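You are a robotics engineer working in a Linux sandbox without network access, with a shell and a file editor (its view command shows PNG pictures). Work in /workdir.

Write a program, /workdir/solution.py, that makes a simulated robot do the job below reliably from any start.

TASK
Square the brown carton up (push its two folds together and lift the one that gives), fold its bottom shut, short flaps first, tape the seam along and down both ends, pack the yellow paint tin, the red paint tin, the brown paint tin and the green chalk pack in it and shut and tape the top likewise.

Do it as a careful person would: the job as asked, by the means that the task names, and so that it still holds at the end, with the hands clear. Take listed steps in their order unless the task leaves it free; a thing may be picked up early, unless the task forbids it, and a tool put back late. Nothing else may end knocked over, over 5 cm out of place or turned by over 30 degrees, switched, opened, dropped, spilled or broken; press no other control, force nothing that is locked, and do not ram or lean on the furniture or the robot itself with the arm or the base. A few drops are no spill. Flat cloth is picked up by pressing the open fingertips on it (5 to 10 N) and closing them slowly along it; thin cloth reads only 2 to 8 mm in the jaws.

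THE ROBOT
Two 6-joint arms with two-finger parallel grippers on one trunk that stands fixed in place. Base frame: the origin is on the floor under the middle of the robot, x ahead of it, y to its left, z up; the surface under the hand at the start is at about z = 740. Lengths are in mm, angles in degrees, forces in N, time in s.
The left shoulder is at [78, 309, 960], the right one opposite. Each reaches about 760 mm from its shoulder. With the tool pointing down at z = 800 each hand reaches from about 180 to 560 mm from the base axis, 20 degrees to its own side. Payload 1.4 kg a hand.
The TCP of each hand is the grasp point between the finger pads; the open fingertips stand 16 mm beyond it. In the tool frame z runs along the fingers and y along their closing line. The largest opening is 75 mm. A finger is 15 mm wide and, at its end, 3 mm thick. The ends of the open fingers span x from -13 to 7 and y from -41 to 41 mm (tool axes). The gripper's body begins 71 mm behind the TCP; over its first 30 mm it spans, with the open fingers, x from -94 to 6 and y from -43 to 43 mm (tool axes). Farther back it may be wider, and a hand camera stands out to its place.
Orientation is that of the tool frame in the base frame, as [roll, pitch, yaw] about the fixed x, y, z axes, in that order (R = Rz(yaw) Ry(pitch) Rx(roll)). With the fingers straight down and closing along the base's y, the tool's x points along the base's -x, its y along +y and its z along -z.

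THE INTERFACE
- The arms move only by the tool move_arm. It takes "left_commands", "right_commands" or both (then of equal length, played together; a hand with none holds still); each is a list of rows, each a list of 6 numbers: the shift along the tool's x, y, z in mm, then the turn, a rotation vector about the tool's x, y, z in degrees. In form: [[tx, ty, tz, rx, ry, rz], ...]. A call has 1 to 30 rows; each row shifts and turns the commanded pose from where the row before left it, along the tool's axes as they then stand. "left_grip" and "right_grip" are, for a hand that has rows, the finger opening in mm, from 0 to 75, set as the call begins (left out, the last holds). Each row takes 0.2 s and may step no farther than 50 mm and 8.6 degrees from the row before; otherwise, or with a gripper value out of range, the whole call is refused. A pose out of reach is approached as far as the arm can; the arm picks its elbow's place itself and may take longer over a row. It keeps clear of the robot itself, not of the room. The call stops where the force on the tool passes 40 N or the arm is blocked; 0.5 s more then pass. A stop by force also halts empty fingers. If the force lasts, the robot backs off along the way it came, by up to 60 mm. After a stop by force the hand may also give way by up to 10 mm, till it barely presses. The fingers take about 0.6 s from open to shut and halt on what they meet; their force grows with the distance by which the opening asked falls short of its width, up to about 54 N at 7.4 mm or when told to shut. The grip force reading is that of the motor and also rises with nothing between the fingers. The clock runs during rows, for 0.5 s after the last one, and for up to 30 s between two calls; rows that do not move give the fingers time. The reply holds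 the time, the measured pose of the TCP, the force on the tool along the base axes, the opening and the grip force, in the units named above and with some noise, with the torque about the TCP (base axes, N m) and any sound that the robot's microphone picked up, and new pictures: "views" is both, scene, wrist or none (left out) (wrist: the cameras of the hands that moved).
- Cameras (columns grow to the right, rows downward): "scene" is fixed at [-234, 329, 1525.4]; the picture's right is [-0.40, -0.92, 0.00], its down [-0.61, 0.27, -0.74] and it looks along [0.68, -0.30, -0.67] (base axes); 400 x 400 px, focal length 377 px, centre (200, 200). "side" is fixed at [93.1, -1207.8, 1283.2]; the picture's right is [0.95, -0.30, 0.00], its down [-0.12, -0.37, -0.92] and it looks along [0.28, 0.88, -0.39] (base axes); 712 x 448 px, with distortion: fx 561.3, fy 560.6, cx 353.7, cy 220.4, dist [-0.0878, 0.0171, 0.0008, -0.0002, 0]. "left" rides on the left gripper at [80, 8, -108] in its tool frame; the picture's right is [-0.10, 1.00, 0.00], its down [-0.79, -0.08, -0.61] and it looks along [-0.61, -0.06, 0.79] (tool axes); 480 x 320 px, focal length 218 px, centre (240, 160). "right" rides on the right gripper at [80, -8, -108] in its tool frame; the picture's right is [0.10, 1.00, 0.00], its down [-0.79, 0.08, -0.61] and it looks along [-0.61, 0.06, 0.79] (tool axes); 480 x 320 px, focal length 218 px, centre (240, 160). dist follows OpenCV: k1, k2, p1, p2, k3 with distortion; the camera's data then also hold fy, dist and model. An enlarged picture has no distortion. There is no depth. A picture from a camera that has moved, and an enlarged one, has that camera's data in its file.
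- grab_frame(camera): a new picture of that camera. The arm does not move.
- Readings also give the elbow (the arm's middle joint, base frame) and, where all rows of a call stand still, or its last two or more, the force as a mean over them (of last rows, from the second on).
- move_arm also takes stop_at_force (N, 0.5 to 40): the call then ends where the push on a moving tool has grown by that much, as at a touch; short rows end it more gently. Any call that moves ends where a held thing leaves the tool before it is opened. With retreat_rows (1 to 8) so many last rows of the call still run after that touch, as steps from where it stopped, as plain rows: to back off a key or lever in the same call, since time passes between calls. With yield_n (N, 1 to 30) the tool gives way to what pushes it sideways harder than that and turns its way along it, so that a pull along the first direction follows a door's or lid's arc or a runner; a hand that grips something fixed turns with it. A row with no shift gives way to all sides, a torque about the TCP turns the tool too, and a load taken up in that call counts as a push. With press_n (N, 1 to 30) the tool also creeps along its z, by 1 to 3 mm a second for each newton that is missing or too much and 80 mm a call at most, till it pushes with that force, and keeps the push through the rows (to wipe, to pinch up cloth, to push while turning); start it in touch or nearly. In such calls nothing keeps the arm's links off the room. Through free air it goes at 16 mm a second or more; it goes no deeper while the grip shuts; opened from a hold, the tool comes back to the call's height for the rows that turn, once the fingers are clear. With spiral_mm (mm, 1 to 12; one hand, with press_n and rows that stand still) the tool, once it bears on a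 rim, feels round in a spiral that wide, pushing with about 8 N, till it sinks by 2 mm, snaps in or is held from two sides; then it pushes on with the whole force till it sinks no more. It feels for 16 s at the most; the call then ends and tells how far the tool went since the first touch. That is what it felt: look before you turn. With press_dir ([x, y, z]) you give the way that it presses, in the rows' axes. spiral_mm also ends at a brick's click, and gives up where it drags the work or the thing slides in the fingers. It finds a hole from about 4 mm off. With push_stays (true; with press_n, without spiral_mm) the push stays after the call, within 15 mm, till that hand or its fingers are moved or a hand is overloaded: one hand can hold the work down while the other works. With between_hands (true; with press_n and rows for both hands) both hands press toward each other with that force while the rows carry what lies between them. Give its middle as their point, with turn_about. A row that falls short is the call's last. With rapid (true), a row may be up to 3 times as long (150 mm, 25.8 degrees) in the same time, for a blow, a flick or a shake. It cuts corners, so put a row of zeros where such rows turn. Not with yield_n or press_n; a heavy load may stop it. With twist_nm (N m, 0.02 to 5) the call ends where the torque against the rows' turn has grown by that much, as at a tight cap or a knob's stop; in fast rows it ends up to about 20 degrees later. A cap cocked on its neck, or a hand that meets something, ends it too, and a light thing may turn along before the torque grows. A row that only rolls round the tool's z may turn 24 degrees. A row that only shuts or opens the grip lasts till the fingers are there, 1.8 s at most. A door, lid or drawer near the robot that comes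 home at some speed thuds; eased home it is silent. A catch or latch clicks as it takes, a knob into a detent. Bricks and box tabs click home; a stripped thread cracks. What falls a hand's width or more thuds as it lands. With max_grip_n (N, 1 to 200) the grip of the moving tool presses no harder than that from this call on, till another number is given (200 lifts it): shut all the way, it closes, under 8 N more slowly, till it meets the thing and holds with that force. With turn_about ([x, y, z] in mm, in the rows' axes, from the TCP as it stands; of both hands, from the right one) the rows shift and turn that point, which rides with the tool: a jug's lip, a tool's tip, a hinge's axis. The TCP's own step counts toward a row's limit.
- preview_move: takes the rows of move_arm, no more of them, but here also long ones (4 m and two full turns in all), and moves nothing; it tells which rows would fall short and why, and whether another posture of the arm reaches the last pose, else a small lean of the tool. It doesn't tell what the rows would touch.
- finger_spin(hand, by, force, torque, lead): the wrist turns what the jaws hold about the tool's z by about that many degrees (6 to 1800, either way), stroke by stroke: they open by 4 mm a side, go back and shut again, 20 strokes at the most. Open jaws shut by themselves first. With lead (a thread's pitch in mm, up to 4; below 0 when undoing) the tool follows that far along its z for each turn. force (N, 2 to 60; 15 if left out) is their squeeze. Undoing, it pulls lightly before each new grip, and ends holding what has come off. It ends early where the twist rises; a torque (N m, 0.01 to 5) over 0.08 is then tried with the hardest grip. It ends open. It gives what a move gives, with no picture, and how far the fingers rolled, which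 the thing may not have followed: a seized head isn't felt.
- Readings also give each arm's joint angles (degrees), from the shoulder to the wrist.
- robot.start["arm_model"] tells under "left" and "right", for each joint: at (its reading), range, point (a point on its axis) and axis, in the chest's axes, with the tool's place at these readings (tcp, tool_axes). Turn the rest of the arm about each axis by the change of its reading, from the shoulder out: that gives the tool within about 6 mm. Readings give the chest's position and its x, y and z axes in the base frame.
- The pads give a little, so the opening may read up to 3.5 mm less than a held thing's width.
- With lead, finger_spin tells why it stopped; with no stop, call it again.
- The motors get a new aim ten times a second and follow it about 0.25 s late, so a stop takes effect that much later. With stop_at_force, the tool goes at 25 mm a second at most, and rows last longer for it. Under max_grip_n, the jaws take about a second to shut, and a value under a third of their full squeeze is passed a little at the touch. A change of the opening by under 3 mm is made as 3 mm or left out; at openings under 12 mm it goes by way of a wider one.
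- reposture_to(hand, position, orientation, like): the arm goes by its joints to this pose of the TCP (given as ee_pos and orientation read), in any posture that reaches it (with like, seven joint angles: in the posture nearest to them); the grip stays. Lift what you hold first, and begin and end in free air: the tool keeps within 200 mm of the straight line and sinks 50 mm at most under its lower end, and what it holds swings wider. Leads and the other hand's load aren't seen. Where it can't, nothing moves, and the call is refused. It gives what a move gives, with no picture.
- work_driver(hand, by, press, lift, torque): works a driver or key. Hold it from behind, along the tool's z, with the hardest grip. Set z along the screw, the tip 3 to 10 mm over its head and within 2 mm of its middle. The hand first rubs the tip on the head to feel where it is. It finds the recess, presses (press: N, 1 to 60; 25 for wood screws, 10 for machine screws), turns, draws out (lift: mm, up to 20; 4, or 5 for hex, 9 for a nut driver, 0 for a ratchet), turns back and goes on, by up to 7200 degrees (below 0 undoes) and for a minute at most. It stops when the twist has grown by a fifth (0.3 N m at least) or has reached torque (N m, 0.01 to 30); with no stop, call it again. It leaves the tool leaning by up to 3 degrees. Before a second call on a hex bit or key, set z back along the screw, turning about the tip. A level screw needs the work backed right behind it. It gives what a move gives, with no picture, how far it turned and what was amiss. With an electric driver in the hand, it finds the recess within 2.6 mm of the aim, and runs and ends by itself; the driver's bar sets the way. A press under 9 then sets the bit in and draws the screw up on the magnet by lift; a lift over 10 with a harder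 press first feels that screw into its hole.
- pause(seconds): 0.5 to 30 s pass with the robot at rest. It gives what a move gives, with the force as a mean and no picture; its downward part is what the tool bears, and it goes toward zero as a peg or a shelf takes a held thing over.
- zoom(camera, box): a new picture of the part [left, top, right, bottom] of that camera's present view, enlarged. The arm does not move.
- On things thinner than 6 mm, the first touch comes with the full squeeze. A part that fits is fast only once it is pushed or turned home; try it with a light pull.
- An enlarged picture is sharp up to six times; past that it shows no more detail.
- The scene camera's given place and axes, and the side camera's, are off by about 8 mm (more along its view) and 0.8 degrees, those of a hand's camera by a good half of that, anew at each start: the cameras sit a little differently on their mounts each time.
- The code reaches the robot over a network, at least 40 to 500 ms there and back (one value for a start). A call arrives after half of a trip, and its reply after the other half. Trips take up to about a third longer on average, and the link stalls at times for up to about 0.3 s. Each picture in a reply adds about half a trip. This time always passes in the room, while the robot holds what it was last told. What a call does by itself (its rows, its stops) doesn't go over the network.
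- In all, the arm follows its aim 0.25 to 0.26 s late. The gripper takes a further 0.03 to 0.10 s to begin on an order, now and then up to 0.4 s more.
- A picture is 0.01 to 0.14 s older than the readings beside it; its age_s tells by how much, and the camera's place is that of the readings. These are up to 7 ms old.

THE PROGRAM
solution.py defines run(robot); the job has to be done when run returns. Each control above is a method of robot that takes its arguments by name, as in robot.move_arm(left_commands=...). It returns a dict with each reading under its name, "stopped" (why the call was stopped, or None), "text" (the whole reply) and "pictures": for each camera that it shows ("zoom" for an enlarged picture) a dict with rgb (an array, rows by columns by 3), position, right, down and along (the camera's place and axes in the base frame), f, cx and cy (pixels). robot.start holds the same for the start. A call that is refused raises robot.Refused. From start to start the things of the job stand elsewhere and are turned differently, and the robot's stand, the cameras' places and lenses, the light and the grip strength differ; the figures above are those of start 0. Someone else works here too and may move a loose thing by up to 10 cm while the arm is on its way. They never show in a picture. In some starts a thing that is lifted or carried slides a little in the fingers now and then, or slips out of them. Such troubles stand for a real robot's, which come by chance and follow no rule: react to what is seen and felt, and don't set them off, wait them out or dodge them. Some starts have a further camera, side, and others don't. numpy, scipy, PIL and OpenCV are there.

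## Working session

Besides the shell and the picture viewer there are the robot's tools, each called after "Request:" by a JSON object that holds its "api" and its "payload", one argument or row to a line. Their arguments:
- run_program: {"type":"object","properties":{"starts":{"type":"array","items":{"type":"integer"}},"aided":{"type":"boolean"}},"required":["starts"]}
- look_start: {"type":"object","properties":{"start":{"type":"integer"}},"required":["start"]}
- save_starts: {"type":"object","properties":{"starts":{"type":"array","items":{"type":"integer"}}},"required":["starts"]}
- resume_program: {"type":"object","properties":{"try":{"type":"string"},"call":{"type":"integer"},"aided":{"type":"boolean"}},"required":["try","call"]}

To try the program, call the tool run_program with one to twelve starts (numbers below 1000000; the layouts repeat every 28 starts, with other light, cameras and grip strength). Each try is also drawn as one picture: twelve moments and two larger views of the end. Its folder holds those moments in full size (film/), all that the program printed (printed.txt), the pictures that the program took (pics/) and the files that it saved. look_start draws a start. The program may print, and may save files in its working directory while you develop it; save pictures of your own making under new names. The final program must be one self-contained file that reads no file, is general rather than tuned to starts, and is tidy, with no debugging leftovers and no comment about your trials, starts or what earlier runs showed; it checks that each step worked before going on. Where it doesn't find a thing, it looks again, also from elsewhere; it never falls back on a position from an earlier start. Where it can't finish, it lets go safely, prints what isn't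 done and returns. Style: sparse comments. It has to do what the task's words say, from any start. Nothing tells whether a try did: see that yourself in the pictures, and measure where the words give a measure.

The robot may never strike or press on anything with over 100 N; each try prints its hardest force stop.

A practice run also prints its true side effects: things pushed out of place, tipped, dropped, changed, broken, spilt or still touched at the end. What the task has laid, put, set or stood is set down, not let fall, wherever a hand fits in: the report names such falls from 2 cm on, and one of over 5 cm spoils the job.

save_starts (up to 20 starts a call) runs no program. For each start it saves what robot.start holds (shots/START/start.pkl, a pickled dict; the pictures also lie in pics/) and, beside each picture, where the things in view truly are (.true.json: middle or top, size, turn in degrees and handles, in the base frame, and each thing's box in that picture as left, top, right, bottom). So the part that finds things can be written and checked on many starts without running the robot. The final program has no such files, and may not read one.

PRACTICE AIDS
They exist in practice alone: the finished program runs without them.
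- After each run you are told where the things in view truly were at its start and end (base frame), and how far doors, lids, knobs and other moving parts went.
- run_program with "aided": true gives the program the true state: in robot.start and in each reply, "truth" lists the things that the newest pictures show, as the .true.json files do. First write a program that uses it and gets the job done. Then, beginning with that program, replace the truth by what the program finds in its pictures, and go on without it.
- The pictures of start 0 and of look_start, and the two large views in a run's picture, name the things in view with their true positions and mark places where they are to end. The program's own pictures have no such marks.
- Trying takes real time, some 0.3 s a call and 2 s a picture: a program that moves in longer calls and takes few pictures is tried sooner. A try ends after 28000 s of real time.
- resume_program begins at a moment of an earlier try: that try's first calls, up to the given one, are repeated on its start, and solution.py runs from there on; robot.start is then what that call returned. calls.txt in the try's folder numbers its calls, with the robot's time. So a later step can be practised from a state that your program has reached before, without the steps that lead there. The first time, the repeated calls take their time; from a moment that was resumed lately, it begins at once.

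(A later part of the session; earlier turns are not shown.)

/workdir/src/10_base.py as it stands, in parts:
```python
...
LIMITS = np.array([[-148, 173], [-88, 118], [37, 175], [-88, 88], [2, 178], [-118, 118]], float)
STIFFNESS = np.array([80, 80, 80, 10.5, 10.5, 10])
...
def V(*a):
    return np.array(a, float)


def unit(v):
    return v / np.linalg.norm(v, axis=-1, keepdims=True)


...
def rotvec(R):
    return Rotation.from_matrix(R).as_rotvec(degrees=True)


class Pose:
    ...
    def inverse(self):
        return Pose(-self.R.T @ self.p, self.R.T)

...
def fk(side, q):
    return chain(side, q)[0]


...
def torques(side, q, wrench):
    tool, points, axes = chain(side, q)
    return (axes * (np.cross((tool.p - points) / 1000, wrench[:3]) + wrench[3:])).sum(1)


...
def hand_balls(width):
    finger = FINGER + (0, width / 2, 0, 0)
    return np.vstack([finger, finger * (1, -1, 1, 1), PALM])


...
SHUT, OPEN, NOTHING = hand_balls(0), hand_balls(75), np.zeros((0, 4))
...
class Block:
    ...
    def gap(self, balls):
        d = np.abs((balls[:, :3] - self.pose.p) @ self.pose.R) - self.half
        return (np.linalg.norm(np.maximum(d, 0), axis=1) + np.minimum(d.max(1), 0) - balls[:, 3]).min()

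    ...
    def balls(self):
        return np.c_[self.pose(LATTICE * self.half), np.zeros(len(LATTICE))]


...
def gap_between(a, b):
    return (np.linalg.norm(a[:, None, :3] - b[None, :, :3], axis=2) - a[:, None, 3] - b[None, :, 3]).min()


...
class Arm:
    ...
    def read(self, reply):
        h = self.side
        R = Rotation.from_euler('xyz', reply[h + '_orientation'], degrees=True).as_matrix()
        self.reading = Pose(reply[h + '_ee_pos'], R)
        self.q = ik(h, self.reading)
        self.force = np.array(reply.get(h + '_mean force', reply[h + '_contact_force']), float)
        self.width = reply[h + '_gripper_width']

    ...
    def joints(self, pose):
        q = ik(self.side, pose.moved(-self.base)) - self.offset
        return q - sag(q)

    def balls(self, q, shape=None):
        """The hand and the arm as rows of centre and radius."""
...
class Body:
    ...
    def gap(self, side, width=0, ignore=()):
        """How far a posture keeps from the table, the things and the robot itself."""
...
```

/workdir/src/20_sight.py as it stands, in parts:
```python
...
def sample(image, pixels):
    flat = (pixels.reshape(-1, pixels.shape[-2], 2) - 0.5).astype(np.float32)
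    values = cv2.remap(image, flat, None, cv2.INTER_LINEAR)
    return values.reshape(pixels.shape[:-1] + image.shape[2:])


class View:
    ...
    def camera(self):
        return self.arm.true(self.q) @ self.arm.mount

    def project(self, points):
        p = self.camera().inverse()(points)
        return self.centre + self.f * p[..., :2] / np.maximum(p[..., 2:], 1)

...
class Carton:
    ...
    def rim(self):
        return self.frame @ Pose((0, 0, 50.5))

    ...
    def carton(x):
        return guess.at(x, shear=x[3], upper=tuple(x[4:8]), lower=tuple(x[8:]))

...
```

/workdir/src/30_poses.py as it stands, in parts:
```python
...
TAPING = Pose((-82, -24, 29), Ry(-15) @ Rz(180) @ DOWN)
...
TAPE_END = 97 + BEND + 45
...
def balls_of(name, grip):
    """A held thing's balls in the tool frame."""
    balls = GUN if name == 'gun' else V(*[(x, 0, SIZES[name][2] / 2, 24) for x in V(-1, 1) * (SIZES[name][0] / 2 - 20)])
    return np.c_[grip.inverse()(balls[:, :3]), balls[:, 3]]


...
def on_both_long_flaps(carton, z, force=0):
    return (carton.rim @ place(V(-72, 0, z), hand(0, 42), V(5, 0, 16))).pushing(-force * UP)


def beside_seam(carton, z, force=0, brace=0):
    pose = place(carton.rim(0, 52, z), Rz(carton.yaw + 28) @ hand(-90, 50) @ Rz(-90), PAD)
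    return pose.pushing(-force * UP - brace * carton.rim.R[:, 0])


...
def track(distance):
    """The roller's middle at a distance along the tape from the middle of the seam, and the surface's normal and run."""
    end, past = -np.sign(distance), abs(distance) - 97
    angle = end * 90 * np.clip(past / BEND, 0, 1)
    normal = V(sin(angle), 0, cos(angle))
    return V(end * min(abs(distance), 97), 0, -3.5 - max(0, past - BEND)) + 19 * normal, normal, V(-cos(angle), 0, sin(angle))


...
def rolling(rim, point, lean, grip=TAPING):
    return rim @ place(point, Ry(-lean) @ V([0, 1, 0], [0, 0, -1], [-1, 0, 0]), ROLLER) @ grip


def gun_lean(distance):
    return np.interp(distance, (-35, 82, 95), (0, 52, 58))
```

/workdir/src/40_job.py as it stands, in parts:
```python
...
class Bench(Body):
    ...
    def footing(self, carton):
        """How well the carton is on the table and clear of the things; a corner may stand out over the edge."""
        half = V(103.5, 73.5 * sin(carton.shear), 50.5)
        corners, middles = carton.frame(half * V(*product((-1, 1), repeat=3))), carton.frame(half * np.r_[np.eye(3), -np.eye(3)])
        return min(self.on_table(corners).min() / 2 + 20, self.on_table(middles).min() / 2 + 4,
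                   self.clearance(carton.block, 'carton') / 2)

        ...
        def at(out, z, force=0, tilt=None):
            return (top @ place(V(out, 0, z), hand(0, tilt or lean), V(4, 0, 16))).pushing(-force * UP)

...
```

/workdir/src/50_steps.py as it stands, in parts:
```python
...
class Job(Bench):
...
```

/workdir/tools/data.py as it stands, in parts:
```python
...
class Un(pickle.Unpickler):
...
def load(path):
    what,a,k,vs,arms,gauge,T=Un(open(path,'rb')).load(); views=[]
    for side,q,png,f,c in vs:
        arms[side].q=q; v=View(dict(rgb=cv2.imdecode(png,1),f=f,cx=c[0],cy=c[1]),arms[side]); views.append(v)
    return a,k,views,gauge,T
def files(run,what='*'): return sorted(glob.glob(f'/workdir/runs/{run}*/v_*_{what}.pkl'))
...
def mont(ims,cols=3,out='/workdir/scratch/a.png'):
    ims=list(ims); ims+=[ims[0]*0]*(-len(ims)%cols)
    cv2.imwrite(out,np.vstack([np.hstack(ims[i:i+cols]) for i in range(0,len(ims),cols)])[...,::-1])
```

View /workdir/scratch/a.png

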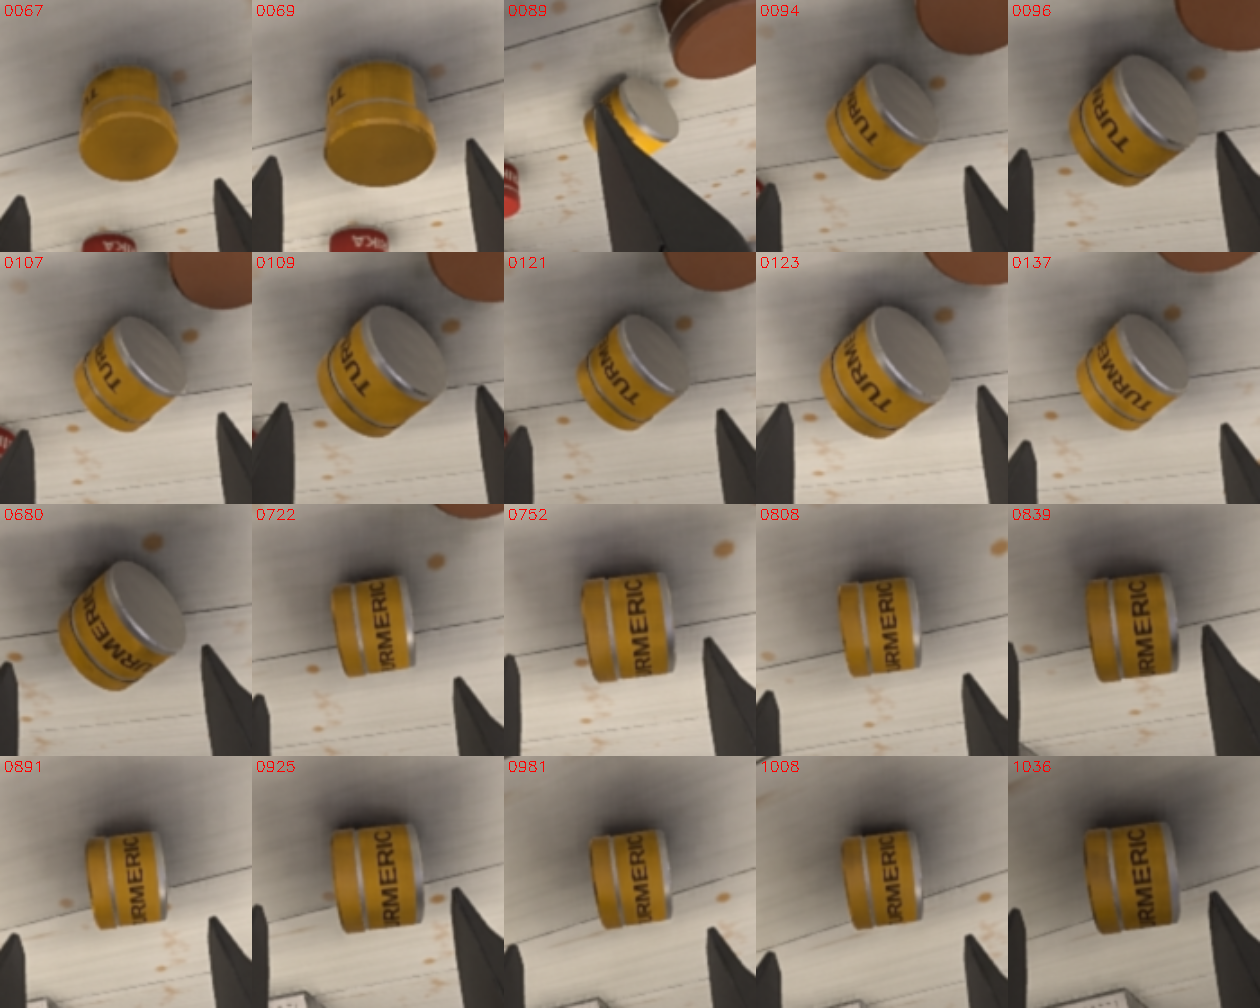

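```bash
cd /workdir; cat > scratch/t21.py <<'EOF'
exec(open('/workdir/tools/data.py').read())
def job(run,k):
    n,state=Un(open(f'/workdir/runs/{run}/state_{k}.pkl','rb')).load()
    j=Job.__new__(Job); j.__dict__.update(state); j.report=lambda *a,**k:None; return j
def detail(j,carton):
    gun = np.vstack([hand_balls(20), balls_of('gun', TAPING)])
    first, second = (on_both_long_flaps(carton, 3), hand_balls(45)), (beside_seam(carton, 4), SHUT)
    print(carton.spot,'footing %.1f'%j.footing(carton))
    for distance, left,lean in ((-TAPE_END, first,None), (-110, first,None), (-35, first,None), (82, second,None), (125, second,None), (TAPE_END, second,None),(TAPE_END,second,28)):
        point, normal, _ = track(distance); out = 25 * (abs(distance) == TAPE_END)
        hands=dict(left=left, right=(rolling(carton.rim, point + out * normal, lean or gun_lean(distance)), gun)); sh=[]; s='  %5.0f'%distance
        for side,(pose,shape) in hands.items():
            q=j.arms[side].joints(pose); sh.append(j.arms[side].balls(q,shape)); m=np.minimum(q-LIMITS[:,0],LIMITS[:,1]-q)
            g,n=min((b.gap(sh[-1])/2,n) for n,b in j.blocks.items() if n not in('carton','gun'))
            s+=f' | {side} j{m.argmin()} {m.min():.1f} {n} {g:.1f}'
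        print(s,'| arms %.1f'%((gap_between(*sh)-5)/1.5))
if __name__=='__main__':
    j=job('115_start56',13); print(j.spots['leaflet'])
    for spot in ((445,-180,-34),(445,120,-16),(460,90,-16),(385,-120,-34),(400,-60,-28),(415,0,-28),(430,60,-22),(460,180,-10)):
        detail(j,j.carton.at(spot))
EOF
python3 scratch/t21.py
```

```text
[ 657. -191.  -72.]
[ 445. -180.  -34.] footing -6.0
   -172 | left j2 50.2 stand 36.9 | right j4 24.5 leaflet -0.2 | arms 103.1
   -110 | left j2 50.2 stand 36.9 | right j4 25.8 leaflet 22.2 | arms 96.9
    -35 | left j2 50.2 stand 36.9 | right j4 29.5 leaflet 43.1 | arms 48.1
     82 | left j2 4.6 leaflet 7.2 | right j2 12.7 stand 41.8 | arms 26.7
    125 | left j2 4.6 leaflet 7.2 | right j2 8.1 stand 20.0 | arms 28.1
    172 | left j2 4.6 leaflet 7.2 | right j2 5.4 stand -5.2 | arms 34.7
    172 | left j2 4.6 leaflet 7.2 | right j2 13.2 stand 26.5 | arms 26.4
[445. 120. -16.] footing 14.4
   -172 | left j2 33.1 stand 22.7 | right j2 -1.5 leaflet -5.1 | arms 122.5
   -110 | left j2 33.1 stand 22.7 | right j2 2.5 leaflet 3.8 | arms 96.8
    -35 | left j2 33.1 stand 22.7 | right j2 32.9 leaflet 25.3 | arms 48.1
     82 | left j4 39.8 stand 53.4 | right j2 51.4 stand 47.9 | arms 26.5
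    125 | left j4 39.8 stand 53.4 | right j3 42.8 stand 23.6 | arms 18.1
    172 | left j4 39.8 stand 53.4 | right j3 33.2 stand -1.6 | arms 31.5
    172 | left j4 39.8 stand 53.4 | right j2 52.0 stand 33.4 | arms 27.0
[460.  90. -16.] footing -2.2
   -172 | left j2 39.7 stand 30.2 | right j2 -6.6 leaflet -21.7 | arms 122.4
   -110 | left j2 39.7 stand 30.2 | right j2 -0.4 leaflet -12.8 | arms 96.8
    -35 | left j2 39.7 stand 30.2 | right j2 33.0 leaflet 8.5 | arms 48.2
     82 | left j4 40.9 stand 52.3 | right j2 45.4 stand 51.3 | arms 27.3
    125 | left j4 40.9 stand 52.3 | right j3 40.3 stand 28.4 | arms 28.3
    172 | left j4 40.9 stand 52.3 | right j3 29.5 stand 5.4 | arms 34.1
    172 | left j4 40.9 stand 52.3 | right j2 46.6 stand 40.2 | arms 26.9
[ 385. -120.  -34.] footing 7.0
   -172 | left j2 62.6 stand 6.9 | right j4 30.0 leaflet 16.5 | arms 118.9
   -110 | left j2 62.6 stand 6.9 | right j4 32.0 leaflet 39.0 | arms 96.9
    -35 | left j2 62.6 stand 6.9 | right j4 38.2 leaflet 60.1 | arms 47.9
     82 | left j4 45.0 leaflet 25.1 | right j2 19.2 stand 29.6 | arms 26.9
    125 | left j4 45.0 leaflet 25.1 | right j2 19.7 stand 16.2 | arms 28.3
    172 | left j4 45.0 leaflet 25.1 | right j2 19.9 stand -7.3 | arms 34.8
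    172 | left j4 45.0 leaflet 25.1 | right j2 16.9 stand 9.1 | arms 26.5
[400. -60. -28.] footing -5.4
   -172 | left j2 53.2 stand 8.5 | right j4 33.0 leaflet -6.0 | arms 122.3
   -110 | left j2 53.2 stand 8.5 | right j4 35.0 leaflet 17.7 | arms 96.9
    -35 | left j2 53.2 stand 8.5 | right j4 41.1 leaflet 41.3 | arms 48.0
     82 | left j4 44.4 leaflet 30.3 | right j2 24.2 stand 31.5 | arms 27.0
    125 | left j4 44.4 leaflet 30.3 | right j2 24.1 stand 16.4 | arms 28.3
    172 | left j4 44.4 leaflet 30.3 | right j2 24.0 stand -7.1 | arms 34.6
    172 | left j4 44.4 leaflet 30.3 | right j2 22.7 stand 11.5 | arms 26.5
[415.   0. -28.] footing -4.9
   -172 | left j2 43.2 stand 16.1 | right j4 39.6 leaflet -20.4 | arms 122.3
   -110 | left j2 43.2 stand 16.1 | right j4 42.0 leaflet 3.2 | arms 96.7
    -35 | left j2 43.2 stand 16.1 | right j4 48.8 leaflet 26.9 | arms 47.8
     82 | left j4 41.3 leaflet 48.7 | right j2 36.9 stand 34.6 | arms 27.2
    125 | left j4 41.3 leaflet 48.7 | right j2 37.8 stand 16.8 | arms 28.4
    172 | left j4 41.3 leaflet 48.7 | right j3 31.1 stand -6.7 | arms 34.4
    172 | left j4 41.3 leaflet 48.7 | right j2 35.1 stand 16.0 | arms 26.7
[430.  60. -22.] footing -2.9
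   -172 | left j2 37.3 stand 18.8 | right j2 35.1 leaflet -40.9 | arms 122.4
   -110 | left j2 37.3 stand 18.8 | right j2 35.6 leaflet -17.3 | arms 96.8
    -35 | left j2 37.3 stand 18.8 | right j4 48.7 leaflet 10.3 | arms 48.0
     82 | left j4 40.5 stand 52.9 | right j2 43.7 stand 40.2 | arms 27.3
    125 | left j4 40.5 stand 52.9 | right j3 41.7 stand 18.5 | arms 27.6
    172 | left j4 40.5 stand 52.9 | right j3 31.8 stand -6.4 | arms 34.3
    172 | left j4 40.5 stand 52.9 | right j2 43.0 stand 23.7 | arms 26.8
[460. 180. -10.] footing 43.4
   -172 | left j2 30.8 stand 27.7 | right j2 -108.7 stand 22.2 | arms 87.3
   -110 | left j2 30.8 stand 27.7 | right j2 -97.8 stand 27.8 | arms 79.8
    -35 | left j2 30.8 stand 27.7 | right j2 -8.3 stand 36.2 | arms 48.2
     82 | left j4 39.3 stand 52.9 | right j3 54.6 stand 52.0 | arms 17.1
    125 | left j4 39.3 stand 52.9 | right j3 44.7 stand 30.3 | arms 8.3
    172 | left j4 39.3 stand 52.9 | right j3 35.4 stand 6.8 | arms 24.0
    172 | left j4 39.3 stand 52.9 | right j3 59.6 stand 44.8 | arms 27.1
```

```bash
cd /workdir; grep -h " roll .*snap" runs/11[1235]_*/log.txt | awk '{print $4}' | sort | uniq -c; grep -h "was blocked" runs/1[01]*/log.txt | grep STOP | wc -l; grep -l "was blocked" runs/*/log.txt; cat > scratch/t22.py <<'EOF'
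__name__='x'; exec(open('/workdir/scratch/t21.py').read())
j=job('115_start56',13)
for spot in ((445,-180,-34),(385,-120,-34),(490,-60,-28),(460,-150,-34),(460,-60,-28),(460,90,-16)):
    c=j.carton.at(spot)
    for name,p in (('seam',beside_seam(c,4,18)),('brace',beside_seam(c,4,18,4)),('flaps',on_both_long_flaps(c,3,12))):
        a=j.left; q=a.joints(p); d=np.degrees(torques('left',q,p.wrench)/STIFFNESS); f=fk('left',q+d); g=fk('left',q)
        print(spot,name,q,d,'%.0f mm %.1f deg'%(np.linalg.norm(f.p-g.p),np.linalg.norm(rotvec(f.R@g.R.T))))
EOF
python3 scratch/t22.py; grep -h "station taping" runs/11[1235]_*/log.txt | awk '{print $4,$5,$6,$7}' | tr -d '[]' | awk '{print ($1>0?$2:$3)}' | sort -n | uniq -c
```

```text
      9 0.
     58 40.
      1 46.
     25 52.
      1 58.
4
runs/100_start1/log.txt
runs/101_start1/log.txt
runs/115_start56/log.txt
(445, -180, -34) seam [34.5 67.6 41.6 36.6 48.  39.7] [ 0.   7.4  4.2  7.7 11.6 -3.6] 136 mm 20.9 deg
(445, -180, -34) brace [34.5 67.6 41.6 36.6 48.  39.7] [ 0.4  7.7  4.8 11.6  9.8 -3.9] 146 mm 24.0 deg
(445, -180, -34) flaps [ 59.1  37.8  87.2  10.4 106.7  19.1] [ 0.   4.7  3.3  9.6 -1.8 -0.1] 102 mm 17.7 deg
(385, -120, -34) seam [32.4 45.3 84.2 18.1 47.  37.2] [ 0.   6.3  3.8  7.  11.9 -3.6] 113 mm 19.3 deg
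(385, -120, -34) brace [32.4 45.3 84.2 18.1 47.  37.2] [ 0.4  6.6  4.7 10.9 10.3 -3.8] 125 mm 22.4 deg
(385, -120, -34) flaps [ 62.1  22.  112.4   1.8 108.5  21.5] [ 0.   4.   3.1  9.4 -2.  -0.1] 90 mm 16.6 deg
(490, -60, -28) seam [21.  57.9 59.8 34.8 44.7 30.2] [ 0.   6.7  3.8  5.1 12.6 -3.6] 117 mm 18.6 deg
(490, -60, -28) brace [21.  57.9 59.8 34.8 44.7 30.2] [ 0.2  7.   4.5  9.  11.5 -3.8] 127 mm 21.6 deg
(490, -60, -28) flaps [ 46.7  25.7 107.2   1.3 102.6  14. ] [ 0.   4.2  3.2  9.9 -1.3 -0.1] 96 mm 17.3 deg
(460, -150, -34) seam [31.  67.6 41.1 40.  46.4 35.5] [ 0.   7.2  4.1  6.5 12.1 -3.6] 130 mm 20.0 deg
(460, -150, -34) brace [31.  67.6 41.1 40.  46.4 35.5] [ 0.3  7.5  4.7 10.4 10.6 -3.8] 139 mm 23.0 deg
(460, -150, -34) flaps [ 55.5  34.3  93.2   7.1 104.4  16.2] [ 0.   4.5  3.3  9.8 -1.5 -0.1] 101 mm 17.7 deg
(460, -60, -28) seam [22.2 50.4 74.1 26.8 45.2 31.8] [ 0.   6.4  3.8  5.5 12.5 -3.6] 112 mm 18.5 deg
(460, -60, -28) brace [22.2 50.4 74.1 26.8 45.2 31.8] [ 0.3  6.7  4.5  9.5 11.2 -3.8] 123 mm 21.6 deg
(460, -60, -28) flaps [ 49.9  22.  112.7   0.1 104.6  16.6] [ 0.   4.   3.1  9.8 -1.6 -0.1] 92 mm 17.0 deg
(460, 90, -16) seam [ 3.4 37.1 97.8 23.4 42.9 22.5] [ 0.   5.2  3.2  2.9 13.3 -3.6] 88 mm 16.2 deg
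(460, 90, -16) brace [ 3.4 37.1 97.8 23.4 42.9 22.5] [ 0.1  5.5  4.1  6.9 12.6 -3.8] 100 mm 19.1 deg
(460, 90, -16) flaps [ 36.3   4.8 135.3  -5.5 103.6  15.3] [ 0.   3.2  3.   9.8 -1.5 -0.1] 83 mm 16.1 deg
      6 -180
      3 -150
      2 -120
    166 -60
     68 -30
     26 0
      9 30
      3 60
     39 90
      3 120
```

```bash
cd /workdir; grep " roll .*snap" runs/11[1235]_*/log.txt | grep -vE " (40|52|46)\. " | cut -c1-170; grep -h " roll .*snap" runs/115_*/log.txt | cut -c1-100 | head -30;  grep -B3 "STOP.*was blocked" runs/10[01]_start1/log.txt | cut -c1-200; for r in 100 101; do n=$(grep "STOP.*was blocked" runs/${r}_start1/log.txt | head -1 | cut -d' ' -f1); awk -v n=$n '$1>=n-4 && $1<=n' runs/${r}_start1/trace.txt | cut -c1-170; done
```

```text
runs/112_start40/log.txt:1011 roll [-161.8    0.     7. ] [ 3.6 -0.4  3.3  0.8] [-5.8 -0.1 -0. ] snap, rip
runs/112_start44/log.txt:992 roll [-171.8    0.     7. ] [ 4.2 -3.4  3.5  0. ] [0. 0. 0.] rip, snap, rip
runs/112_start44/log.txt:993 roll [-161.8    0.     7. ] [ 5.4 -0.9  2.3  0.8] [-3.4 -1.8 -0. ] snap, rip
runs/113_start69/log.txt:990 roll [-171.8    0.     7. ] [ 5.4 -1.4  4.5  0. ] [0. 0. 0.] rip, snap, rip
runs/113_start69/log.txt:991 roll [-161.8    0.     7. ] [6.1 0.2 3.8 0.8] [-1.4 -2.3 -0. ] snap, rip
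runs/115_start64/log.txt:1027 roll [171.8  58.    6. ] [-0.4  0.5  1.6  0.6] [ 4.8 -3.  -0. ] snap, rip
runs/115_start66/log.txt:1042 roll [-171.8    0.     7. ] [ 5.8 -4.  -0.5  0. ] [0. 0. 0.] rip, snap, rip
runs/115_start66/log.txt:1043 roll [-161.8    0.     7. ] [ 4.3 -0.4  4.2  0.8] [-4.   0.2 -0. ] snap, rip
runs/115_start68/log.txt:1023 roll [-171.8    0.     7. ] [ 6.5 -2.7  2.8  0. ] [0. 0. 0.] rip, snap, rip
runs/115_start68/log.txt:1024 roll [-161.8    0.     7. ] [ 2.5 -0.3  5.4  0.8] [-2.7 -1.4 -0. ] snap, rip
539 roll [171.8  40.    5. ] [-0.6  1.1  0.8  0.6] [ 1.1  0.6 -0. ] snap
1040 roll [171.8  46.    5. ] [-4.1 -0.1 -0.9  0.7] [ 1.9  2.9 -0. ] snap, rip
614 roll [171.8  40.    5. ] [0.4 2.  0.7 1.4] [-0.4 -1.4 -0. ] snap
569 roll [171.8  40.    5. ] [0.3 1.1 0.5 0.7] [-0.5 -1.7 -0. ] snap
1129 roll [171.8  40.    5. ] [-0.3 -0.2  1.   0.3] [ 0.6 -6.1 -0. ] snap
517 roll [171.8  40.    5. ] [-0.9  1.   1.6  0.5] [ 4.4  0.7 -0. ] snap
1038 roll [171.8  52.    5. ] [-4.8 -1.1 -3.4  1.2] [ 4.4  0.4 -0. ] snap, rip
526 roll [171.8  40.    5. ] [-1.4  1.5  0.4  0.9] [ 0.3  0.9 -0. ] snap
1019 roll [171.8  52.    5. ] [-4.  -0.8 -2.   1.5] [ 0.3 -1.3 -0. ] snap, rip, snap, rip
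509 roll [171.8  40.    5. ] [0.7 1.3 0.7 1. ] [-3.1 -0.5 -0. ] snap
1021 roll [171.8  40.    5. ] [-2.4  0.1  0.   0.7] [-1.9  4.3 -0. ] snap
539 roll [171.8  40.    5. ] [-0.1  1.2 -1.3  0.7] [ 0.6 -3.5 -0. ] snap
515 roll [171.8  40.    5. ] [-0.   1.   1.3  0.4] [ 3.2 -1.7 -0. ] snap
1027 roll [171.8  58.    6. ] [-0.4  0.5  1.6  0.6] [ 4.8 -3.  -0. ] snap, rip
1030 roll [171.8  40.    5. ] [-3.4 -0.6  0.1 -0.4] [ 6.2 -1.8 -0. ] snap
518 roll [171.8  40.    5. ] [0.9 1.2 0.9 0.8] [ 0.3  0.4 -0. ] snap
1042 roll [-171.8    0.     7. ] [ 5.8 -4.  -0.5  0. ] [0. 0. 0.] rip, snap, rip
1043 roll [-161.8    0.     7. ] [ 4.3 -0.4  4.2  0.8] [-4.   0.2 -0. ] snap, rip
1085 roll [171.8  52.    5. ] [-4.  -1.  -1.8  0.9] [ 0.4 -0.8 -0. ] snap, rip, snap, rip, snap, rip
527 roll [171.8  40.    5. ] [-2.5  1.5 -0.5  1. ] [-1.7  0.7 -0. ] snap
1049 roll [171.8  40.    5. ] [-1.9  0.9 -0.4  0.5] [ 0.4 -0.4 -0. ] snap
514 roll [171.8  40.    5. ] [-0.4  1.1  1.9  0.6] [-1.3 -0.8 -0. ] snap
1023 roll [-171.8    0.     7. ] [ 6.5 -2.7  2.8  0. ] [0. 0. 0.] rip, snap, rip
1024 roll [-161.8    0.     7. ] [ 2.5 -0.3  5.4  0.8] [-2.7 -1.4 -0. ] snap, rip
1067 roll [171.8  52.    5. ] [-4.1 -1.5 -4.5  0.6] [-2.2 -4.2 -0. ] snap, rip
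514 roll [171.8  40.    5. ] [-3.3  0.7 -1.4  1. ] [-0.8  3.8 -0. ] snap
1120 roll [171.8  52.    5. ] [-3.7 -0.6 -1.9  1.6] [-0.4  2.9 -0. ] snap, rip, snap, rip
runs/100_start1/log.txt-236 == 1 square the carton up t385 real 207 cpu 16
runs/100_start1/log.txt-236 station squaring_room [ 440 -120  -90] 10.00 10
runs/100_start1/log.txt-252 hinge [80.3 -0.6] 324.45
runs/100_start1/log.txt:253 STOP stopped in row 27 (right hand): the arm was blocked; the commanded pose is now the measured one
--
runs/101_start1/log.txt-272    probe 81 [ 54.6 165.1  26.3] [-122.7   -1.4   -0. ] [ 3.2 44.6 62.9 64.4 71.2 -8.3] [  6.4 -18.8   7.4] | [454.2 -90.2 814. ] y-73.3 t23 s2
runs/101_start1/log.txt-274    probe 89 [ 57.6 164.3  35.9] [-126.6   -1.2   -0. ] [ 4.7 43.1 64.2 61.3 72.7 -6.1] [ 13.7 -20.2   9.8] | [457.7 -83.7 815.5] y-71.3 t24 s2
runs/101_start1/log.txt-276    probe 97 [ 59.2 161.7  48.1] [-129.7   -1.1   -0.2] [ 6.5 42.3 65.  57.8 75.7 -3.8] [ 10.6 -22.   10.1] | [462.8 -78.8 816. ] y-69.3 t24 s2
runs/101_start1/log.txt:277 STOP stopped in row 2 (right hand): the arm was blocked; the commanded pose is now the measured one
249 r tip [ 482.6 -305.6  742.4] err [-1.5  1.5 -0.6] rot [0.1 0.1 0.3] F [0. 0. 0.] [-9.6  2.8  1.4] w 0.0
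250 r tip [ 483.8 -308.3  743.3] err [-0.4 -1.2  0.4] rot [ 0.1 -0.  -0.1] F [0. 0. 0.] [-3.9  0.8  1.3] w 0.0
251 r tip [ 476.8 -282.   741.3] err [-4.9 13.4 -1.7] rot [ 1.9  1.3 -0.3] F [-0.8  3.9  0. ] [ 9.1 -3.5 -2.4] w 0.0
252 l tip [404.6  43.8 740.6] err [-7.3  3.7 -1.4] rot [ 1.2  0.9 -0.2] F [  4.3 -20.6  -8. ] [-9.6 23.1  9.7] w 0.0
252 r tip [ 474.9 -275.5  744.9] err [-6.8 19.8  2. ] rot [2.7 2.  0.1] F [-4.3 20.6  0. ] [ -6.  -15.    0.2] w 0.0
253 l tip [398.6  66.8 740.8] err [0. 0. 0.] rot [0. 0. 0.] F [0. 0. 0.] [0.4 1.6 0.2] w 0.0
253 r tip [ 526.4 -212.4  865.1] err [0. 0. 0.] rot [0. 0. 0.] F [0. 0. 0.] [-3.5 -1.8 -1.5] w 0.0
273 l tip [406.6  60.  740. ] err [-5.4 19.9 -2. ] rot [2.3 3.5 1.8] F [ 0.9 -4.5 -3. ] [-2.6 11.9 11.3] w 0.0
273 r tip [ 503.5 -223.2  877.5] err [ 53.1 -78.3  -0.6] rot [-12.5 -13.   -2.1] F [-1.   4.7 -3.4] [ 13.7 -20.2   9.8] w 0.0
275 l tip [406.   63.  739.8] err [-5.9 22.9 -2.2] rot [2.2 3.9 2.2] F [ 0.7 -3.1 -3. ] [-5.7 12.7 12.9] w 0.0
275 r tip [ 514.3 -215.5  877.9] err [ 67.8 -89.6   0.9] rot [-14.8 -16.   -3. ] F [-0.9  4.2 -4. ] [ 10.6 -22.   10.1] w 0.0
277 l tip [405.2  65.5 740.8] err [0. 0. 0.] rot [0. 0. 0.] F [0. 0. 0.] [ 2.1 -0.2 -0.7] w 0.0
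277 r tip [ 517.1 -202.8  860.9] err [0. 0. 0.] rot [0. 0. 0.] F [0. 0. 0.] [ 2.9 -2.  -1.6] w 0.0
```

```bash
cd /workdir; grep -h "[0-9] tape " runs/115_*/log.txt | cut -c1-150; cat > scratch/t23.py <<'EOF'
exec(open('/workdir/tools/data.py').read())
ims=[]
for run in sys.argv[1:]:
    f=files(run,'tape')[-1]; a,k,views,gauge,T=load(f); c=a[1]
    for v in views[:2]+views[-1:]:
        p=v.project(c.rim(0,0,-20)); x,y=np.clip(np.int32(p),(105,90),(375,230))
        ims.append(cv2.resize(np.uint8(v.rgb)[y-90:y+90,x-105:x+105],None,fx=2,fy=2,interpolation=cv2.INTER_CUBIC))
mont(ims,3)
EOF
python3 scratch/t23.py 115_start66 115_start68 115_start60
```

```text
419 == 5 tape the bottom t740 real 1390 cpu 17
562 tape (1.00 1.00 1.00) [455 -62 -27.0 r0 s87 U90,90,90,90 L2,1,1,1] ((0.61 0.71) (0.61 0.67) (0.35 0.39) (0.31 0.38) (0.21 0.24))
915 == 13 tape the top t1687 real 3255 cpu 37
1066 tape (1.00 1.00 1.00) [503 -1 -27.1 r0 s94 U90,90,90,90 L90,90,90,90] ((0.64 0.75) (0.62 0.68) (0.43 0.51) (0.51 0.54) (0.16 0.17))
493 == 5 tape the bottom t974 real 1748 cpu 30
640 tape (1.00 1.00 1.00) [381 -147 -29.6 r0 s88 U90,90,90,90 L1,1,0,0] ((0.70 0.72) (0.66 0.69) (0.12 0.15) (0.14 0.18) (0.35 0.36))
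1246 == 13 tape the top t2392 real 4517 cpu 74
450 == 5 tape the bottom t788 real 1527 cpu 18
595 tape (1.00 1.00 1.00) [459 -61 -25.7 r0 s87 U90,90,90,90 L1,1,1,0] ((0.65 0.76) (0.61 0.65) (0.25 0.37) (0.22 0.24))
982 == 13 tape the top t1760 real 3479 cpu 42
1155 tape (1.00 1.00 1.00) [475 -30 -34.5 r0 s92 U90,90,90,90 L90,90,90,90] ((0.68 0.77) (0.62 0.68) (0.30 0.36) (0.32 0.41) (0.22 0.24))
398 == 5 tape the bottom t771 real 1452 cpu 18
543 tape (1.00 1.00 1.00) [458 -59 -28.3 r0 s87 U90,90,90,90 L1,1,1,-1] ((0.68 0.75) (0.65 0.69) (0.43 0.53) (0.24 0.28) (0.45 0.45))
916 == 13 tape the top t1800 real 3485 cpu 40
1064 tape (1.00 1.00 1.00) [503 -1 -27.0 r0 s93 U90,90,90,90 L90,90,90,90] ((0.66 0.78) (0.64 0.71) (0.30 0.42) (0.30 0.41) (0.16 0.17))
405 == 5 tape the bottom t706 real 1332 cpu 19
549 tape (1.00 1.00 1.00) [460 -59 -27.5 r0 s87 U90,90,90,90 L1,0,1,-1] ((0.62 0.72) (0.60 0.62) (0.30 0.39) (0.26 0.29))
904 == 13 tape the top t1631 real 3130 cpu 39
1045 tape (1.00 1.00 1.00) [474 -30 -34.1 r0 s93 U90,90,90,90 L90,90,90,90] ((0.66 0.74) (0.61 0.66) (0.25 0.30) (0.31 0.36) (0.20 0.21))
388 == 5 tape the bottom t810 real 1507 cpu 17
535 tape (1.00 1.00 1.00) [459 -62 -25.7 r0 s87 U90,90,90,90 L2,2,1,-0] ((0.62 0.72) (0.61 0.66) (0.30 0.40) (0.23 0.26))
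903 == 13 tape the top t1924 real 3714 cpu 38
1046 tape (1.00 1.00 1.00) [502 -1 -27.5 r0 s94 U90,90,90,90 L90,90,90,90] ((0.60 0.73) (0.62 0.66) (0.33 0.42) (0.39 0.42) (0.17 0.19))
416 == 5 tape the bottom t906 real 1596 cpu 18
565 tape (1.00 1.00 1.00) [461 -61 -24.9 r0 s87 U90,90,90,90 L2,2,1,-1] ((0.64 0.75) (0.61 0.63) (0.36 0.41) (0.27 0.28))
398 == 5 tape the bottom t766 real 1432 cpu 17
541 tape (1.00 1.00 1.00) [459 -60 -26.4 r0 s86 U90,90,90,90 L3,2,1,-2] ((0.61 0.72) (0.60 0.64) (0.29 0.40) (0.38 0.44) (0.25 0.26))
911 == 13 tape the top t1795 real 3468 cpu 40
1053 tape (1.00 1.00 1.00) [475 33 -25.9 r0 s92 U90,90,90,90 L90,90,90,90] ((0.61 0.73) (0.60 0.68) (0.14 0.26) (0.44 0.49) (0.19 0.21))
398 == 5 tape the bottom t759 real 1429 cpu 17
544 tape (1.00 1.00 1.00) [459 -63 -26.5 r0 s87 U90,90,90,90 L1,2,1,-0] ((0.67 0.75) (0.62 0.66) (0.39 0.49) (0.11 0.14) (0.79 0.80))
947 == 13 tape the top t1852 real 3592 cpu 42
1109 tape (1.00 1.00 1.00) [503 -31 -29.3 r0 s94 U90,90,90,90 L90,90,90,90] ((0.59 0.75) (0.63 0.69) (0.37 0.39) (0.16 0.19))
405 == 5 tape the bottom t882 real 1581 cpu 18
553 tape (1.00 1.00 1.00) [458 -63 -27.4 r0 s86 U90,90,90,90 L1,1,0,-0] ((0.64 0.71) (0.64 0.67) (0.32 0.35) (0.28 0.30))
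925 == 13 tape the top t2071 real 3901 cpu 41
1071 tape (1.00 1.00 1.00) [476 -30 -34.9 r0 s92 U90,90,90,90 L90,90,90,90] ((0.68 0.72) (0.61 0.65) (0.25 0.28) (0.28 0.35) (0.23 0.27))
388 == 5 tape the bottom t748 real 1420 cpu 16
540 tape (1.00 1.00 1.00) [460 -61 -25.5 r0 s87 U90,90,90,90 L1,1,1,-0] ((0.69 0.75) (0.63 0.68) (0.40 0.49) (0.23 0.25))
941 == 13 tape the top t1826 real 3593 cpu 49
1090 tape (1.00 1.00 1.00) [502 -27 -28.1 r0 s93 U90,90,90,90 L90,90,90,90] ((0.64 0.74) (0.62 0.69) (0.30 0.38) (0.37 0.46) (0.16 0.17))
393 == 5 tape the bottom t839 real 1570 cpu 20
538 tape (1.00 1.00 1.00) [489 -58 -28.5 r0 s87 U90,90,90,90 L0,0,-1,1] ((0.63 0.74) (0.66 0.69) (0.42 0.43) (0.83 0.86))
976 == 13 tape the top t2138 real 4142 cpu 71
1147 tape (1.00 1.00 1.00) [505 -61 -27.3 r0 s93 U90,90,90,90 L90,90,90,90] ((0.59 0.75) (0.62 0.73) (0.68 0.71) (0.49 0.58))
```

View /workdir/scratch/a.png

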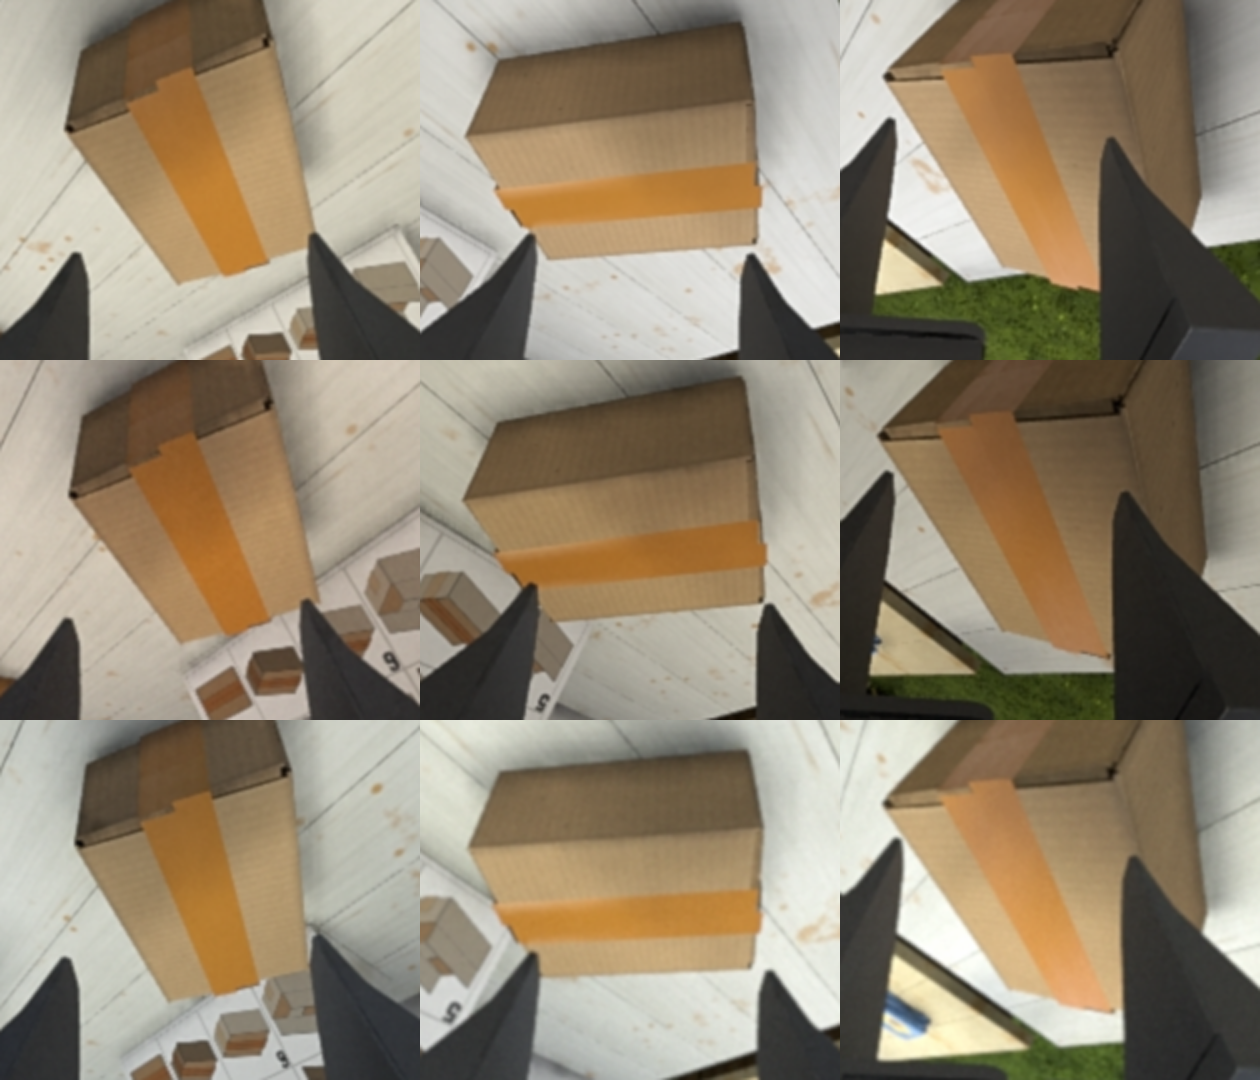

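```bash
cd /workdir; cat > scratch/t24.py <<'EOF'
exec(open('/workdir/tools/data.py').read())
ims=[]
for run in sys.argv[2:]:
    f=files(run,'tape')[int(sys.argv[1])]; a,k,views,gauge,T=load(f); c=a[1]
    for end in (1,-1):
        v=max(views,key=lambda v: unit(c.rim.inverse()(v.camera().p)-V(103*end,0,-30))[0]*end)
        ys,zs=np.arange(-60,60,0.6),np.arange(12,-112,-0.6)
        P=c.rim(np.stack(np.broadcast_arrays(103.5*end,ys[None,:],zs[:,None]),-1))
        im=np.uint8(np.clip(sample(v.rgb,v.project(P))*1.7,0,255)).copy()
        for z in range(0,-101,-10): y=int((12-z)/0.6); cv2.line(im,(0,y),(22 if z%50==0 else 10,y),(0,0,255))
        cv2.putText(im,run[-2:]+(' far' if end>0 else ' near'),(110,200),0,0.5,(255,255,255)); ims.append(im)
mont(ims,6)
EOF
python3 scratch/t24.py 0 115_start66 115_start68 115_start60 115_start48 115_start57 115_start58; cp scratch/a.png scratch/b.png; python3 scratch/t24.py -1 115_start66 115_start68 115_start60 115_start48 115_start57 115_start58; python3 -c "
import cv2,numpy as np
cv2.imwrite('/workdir/scratch/a.png',np.vstack([cv2.imread('/workdir/scratch/b.png'),cv2.imread('/workdir/scratch/a.png')]))"
```

```text
(no output)
```

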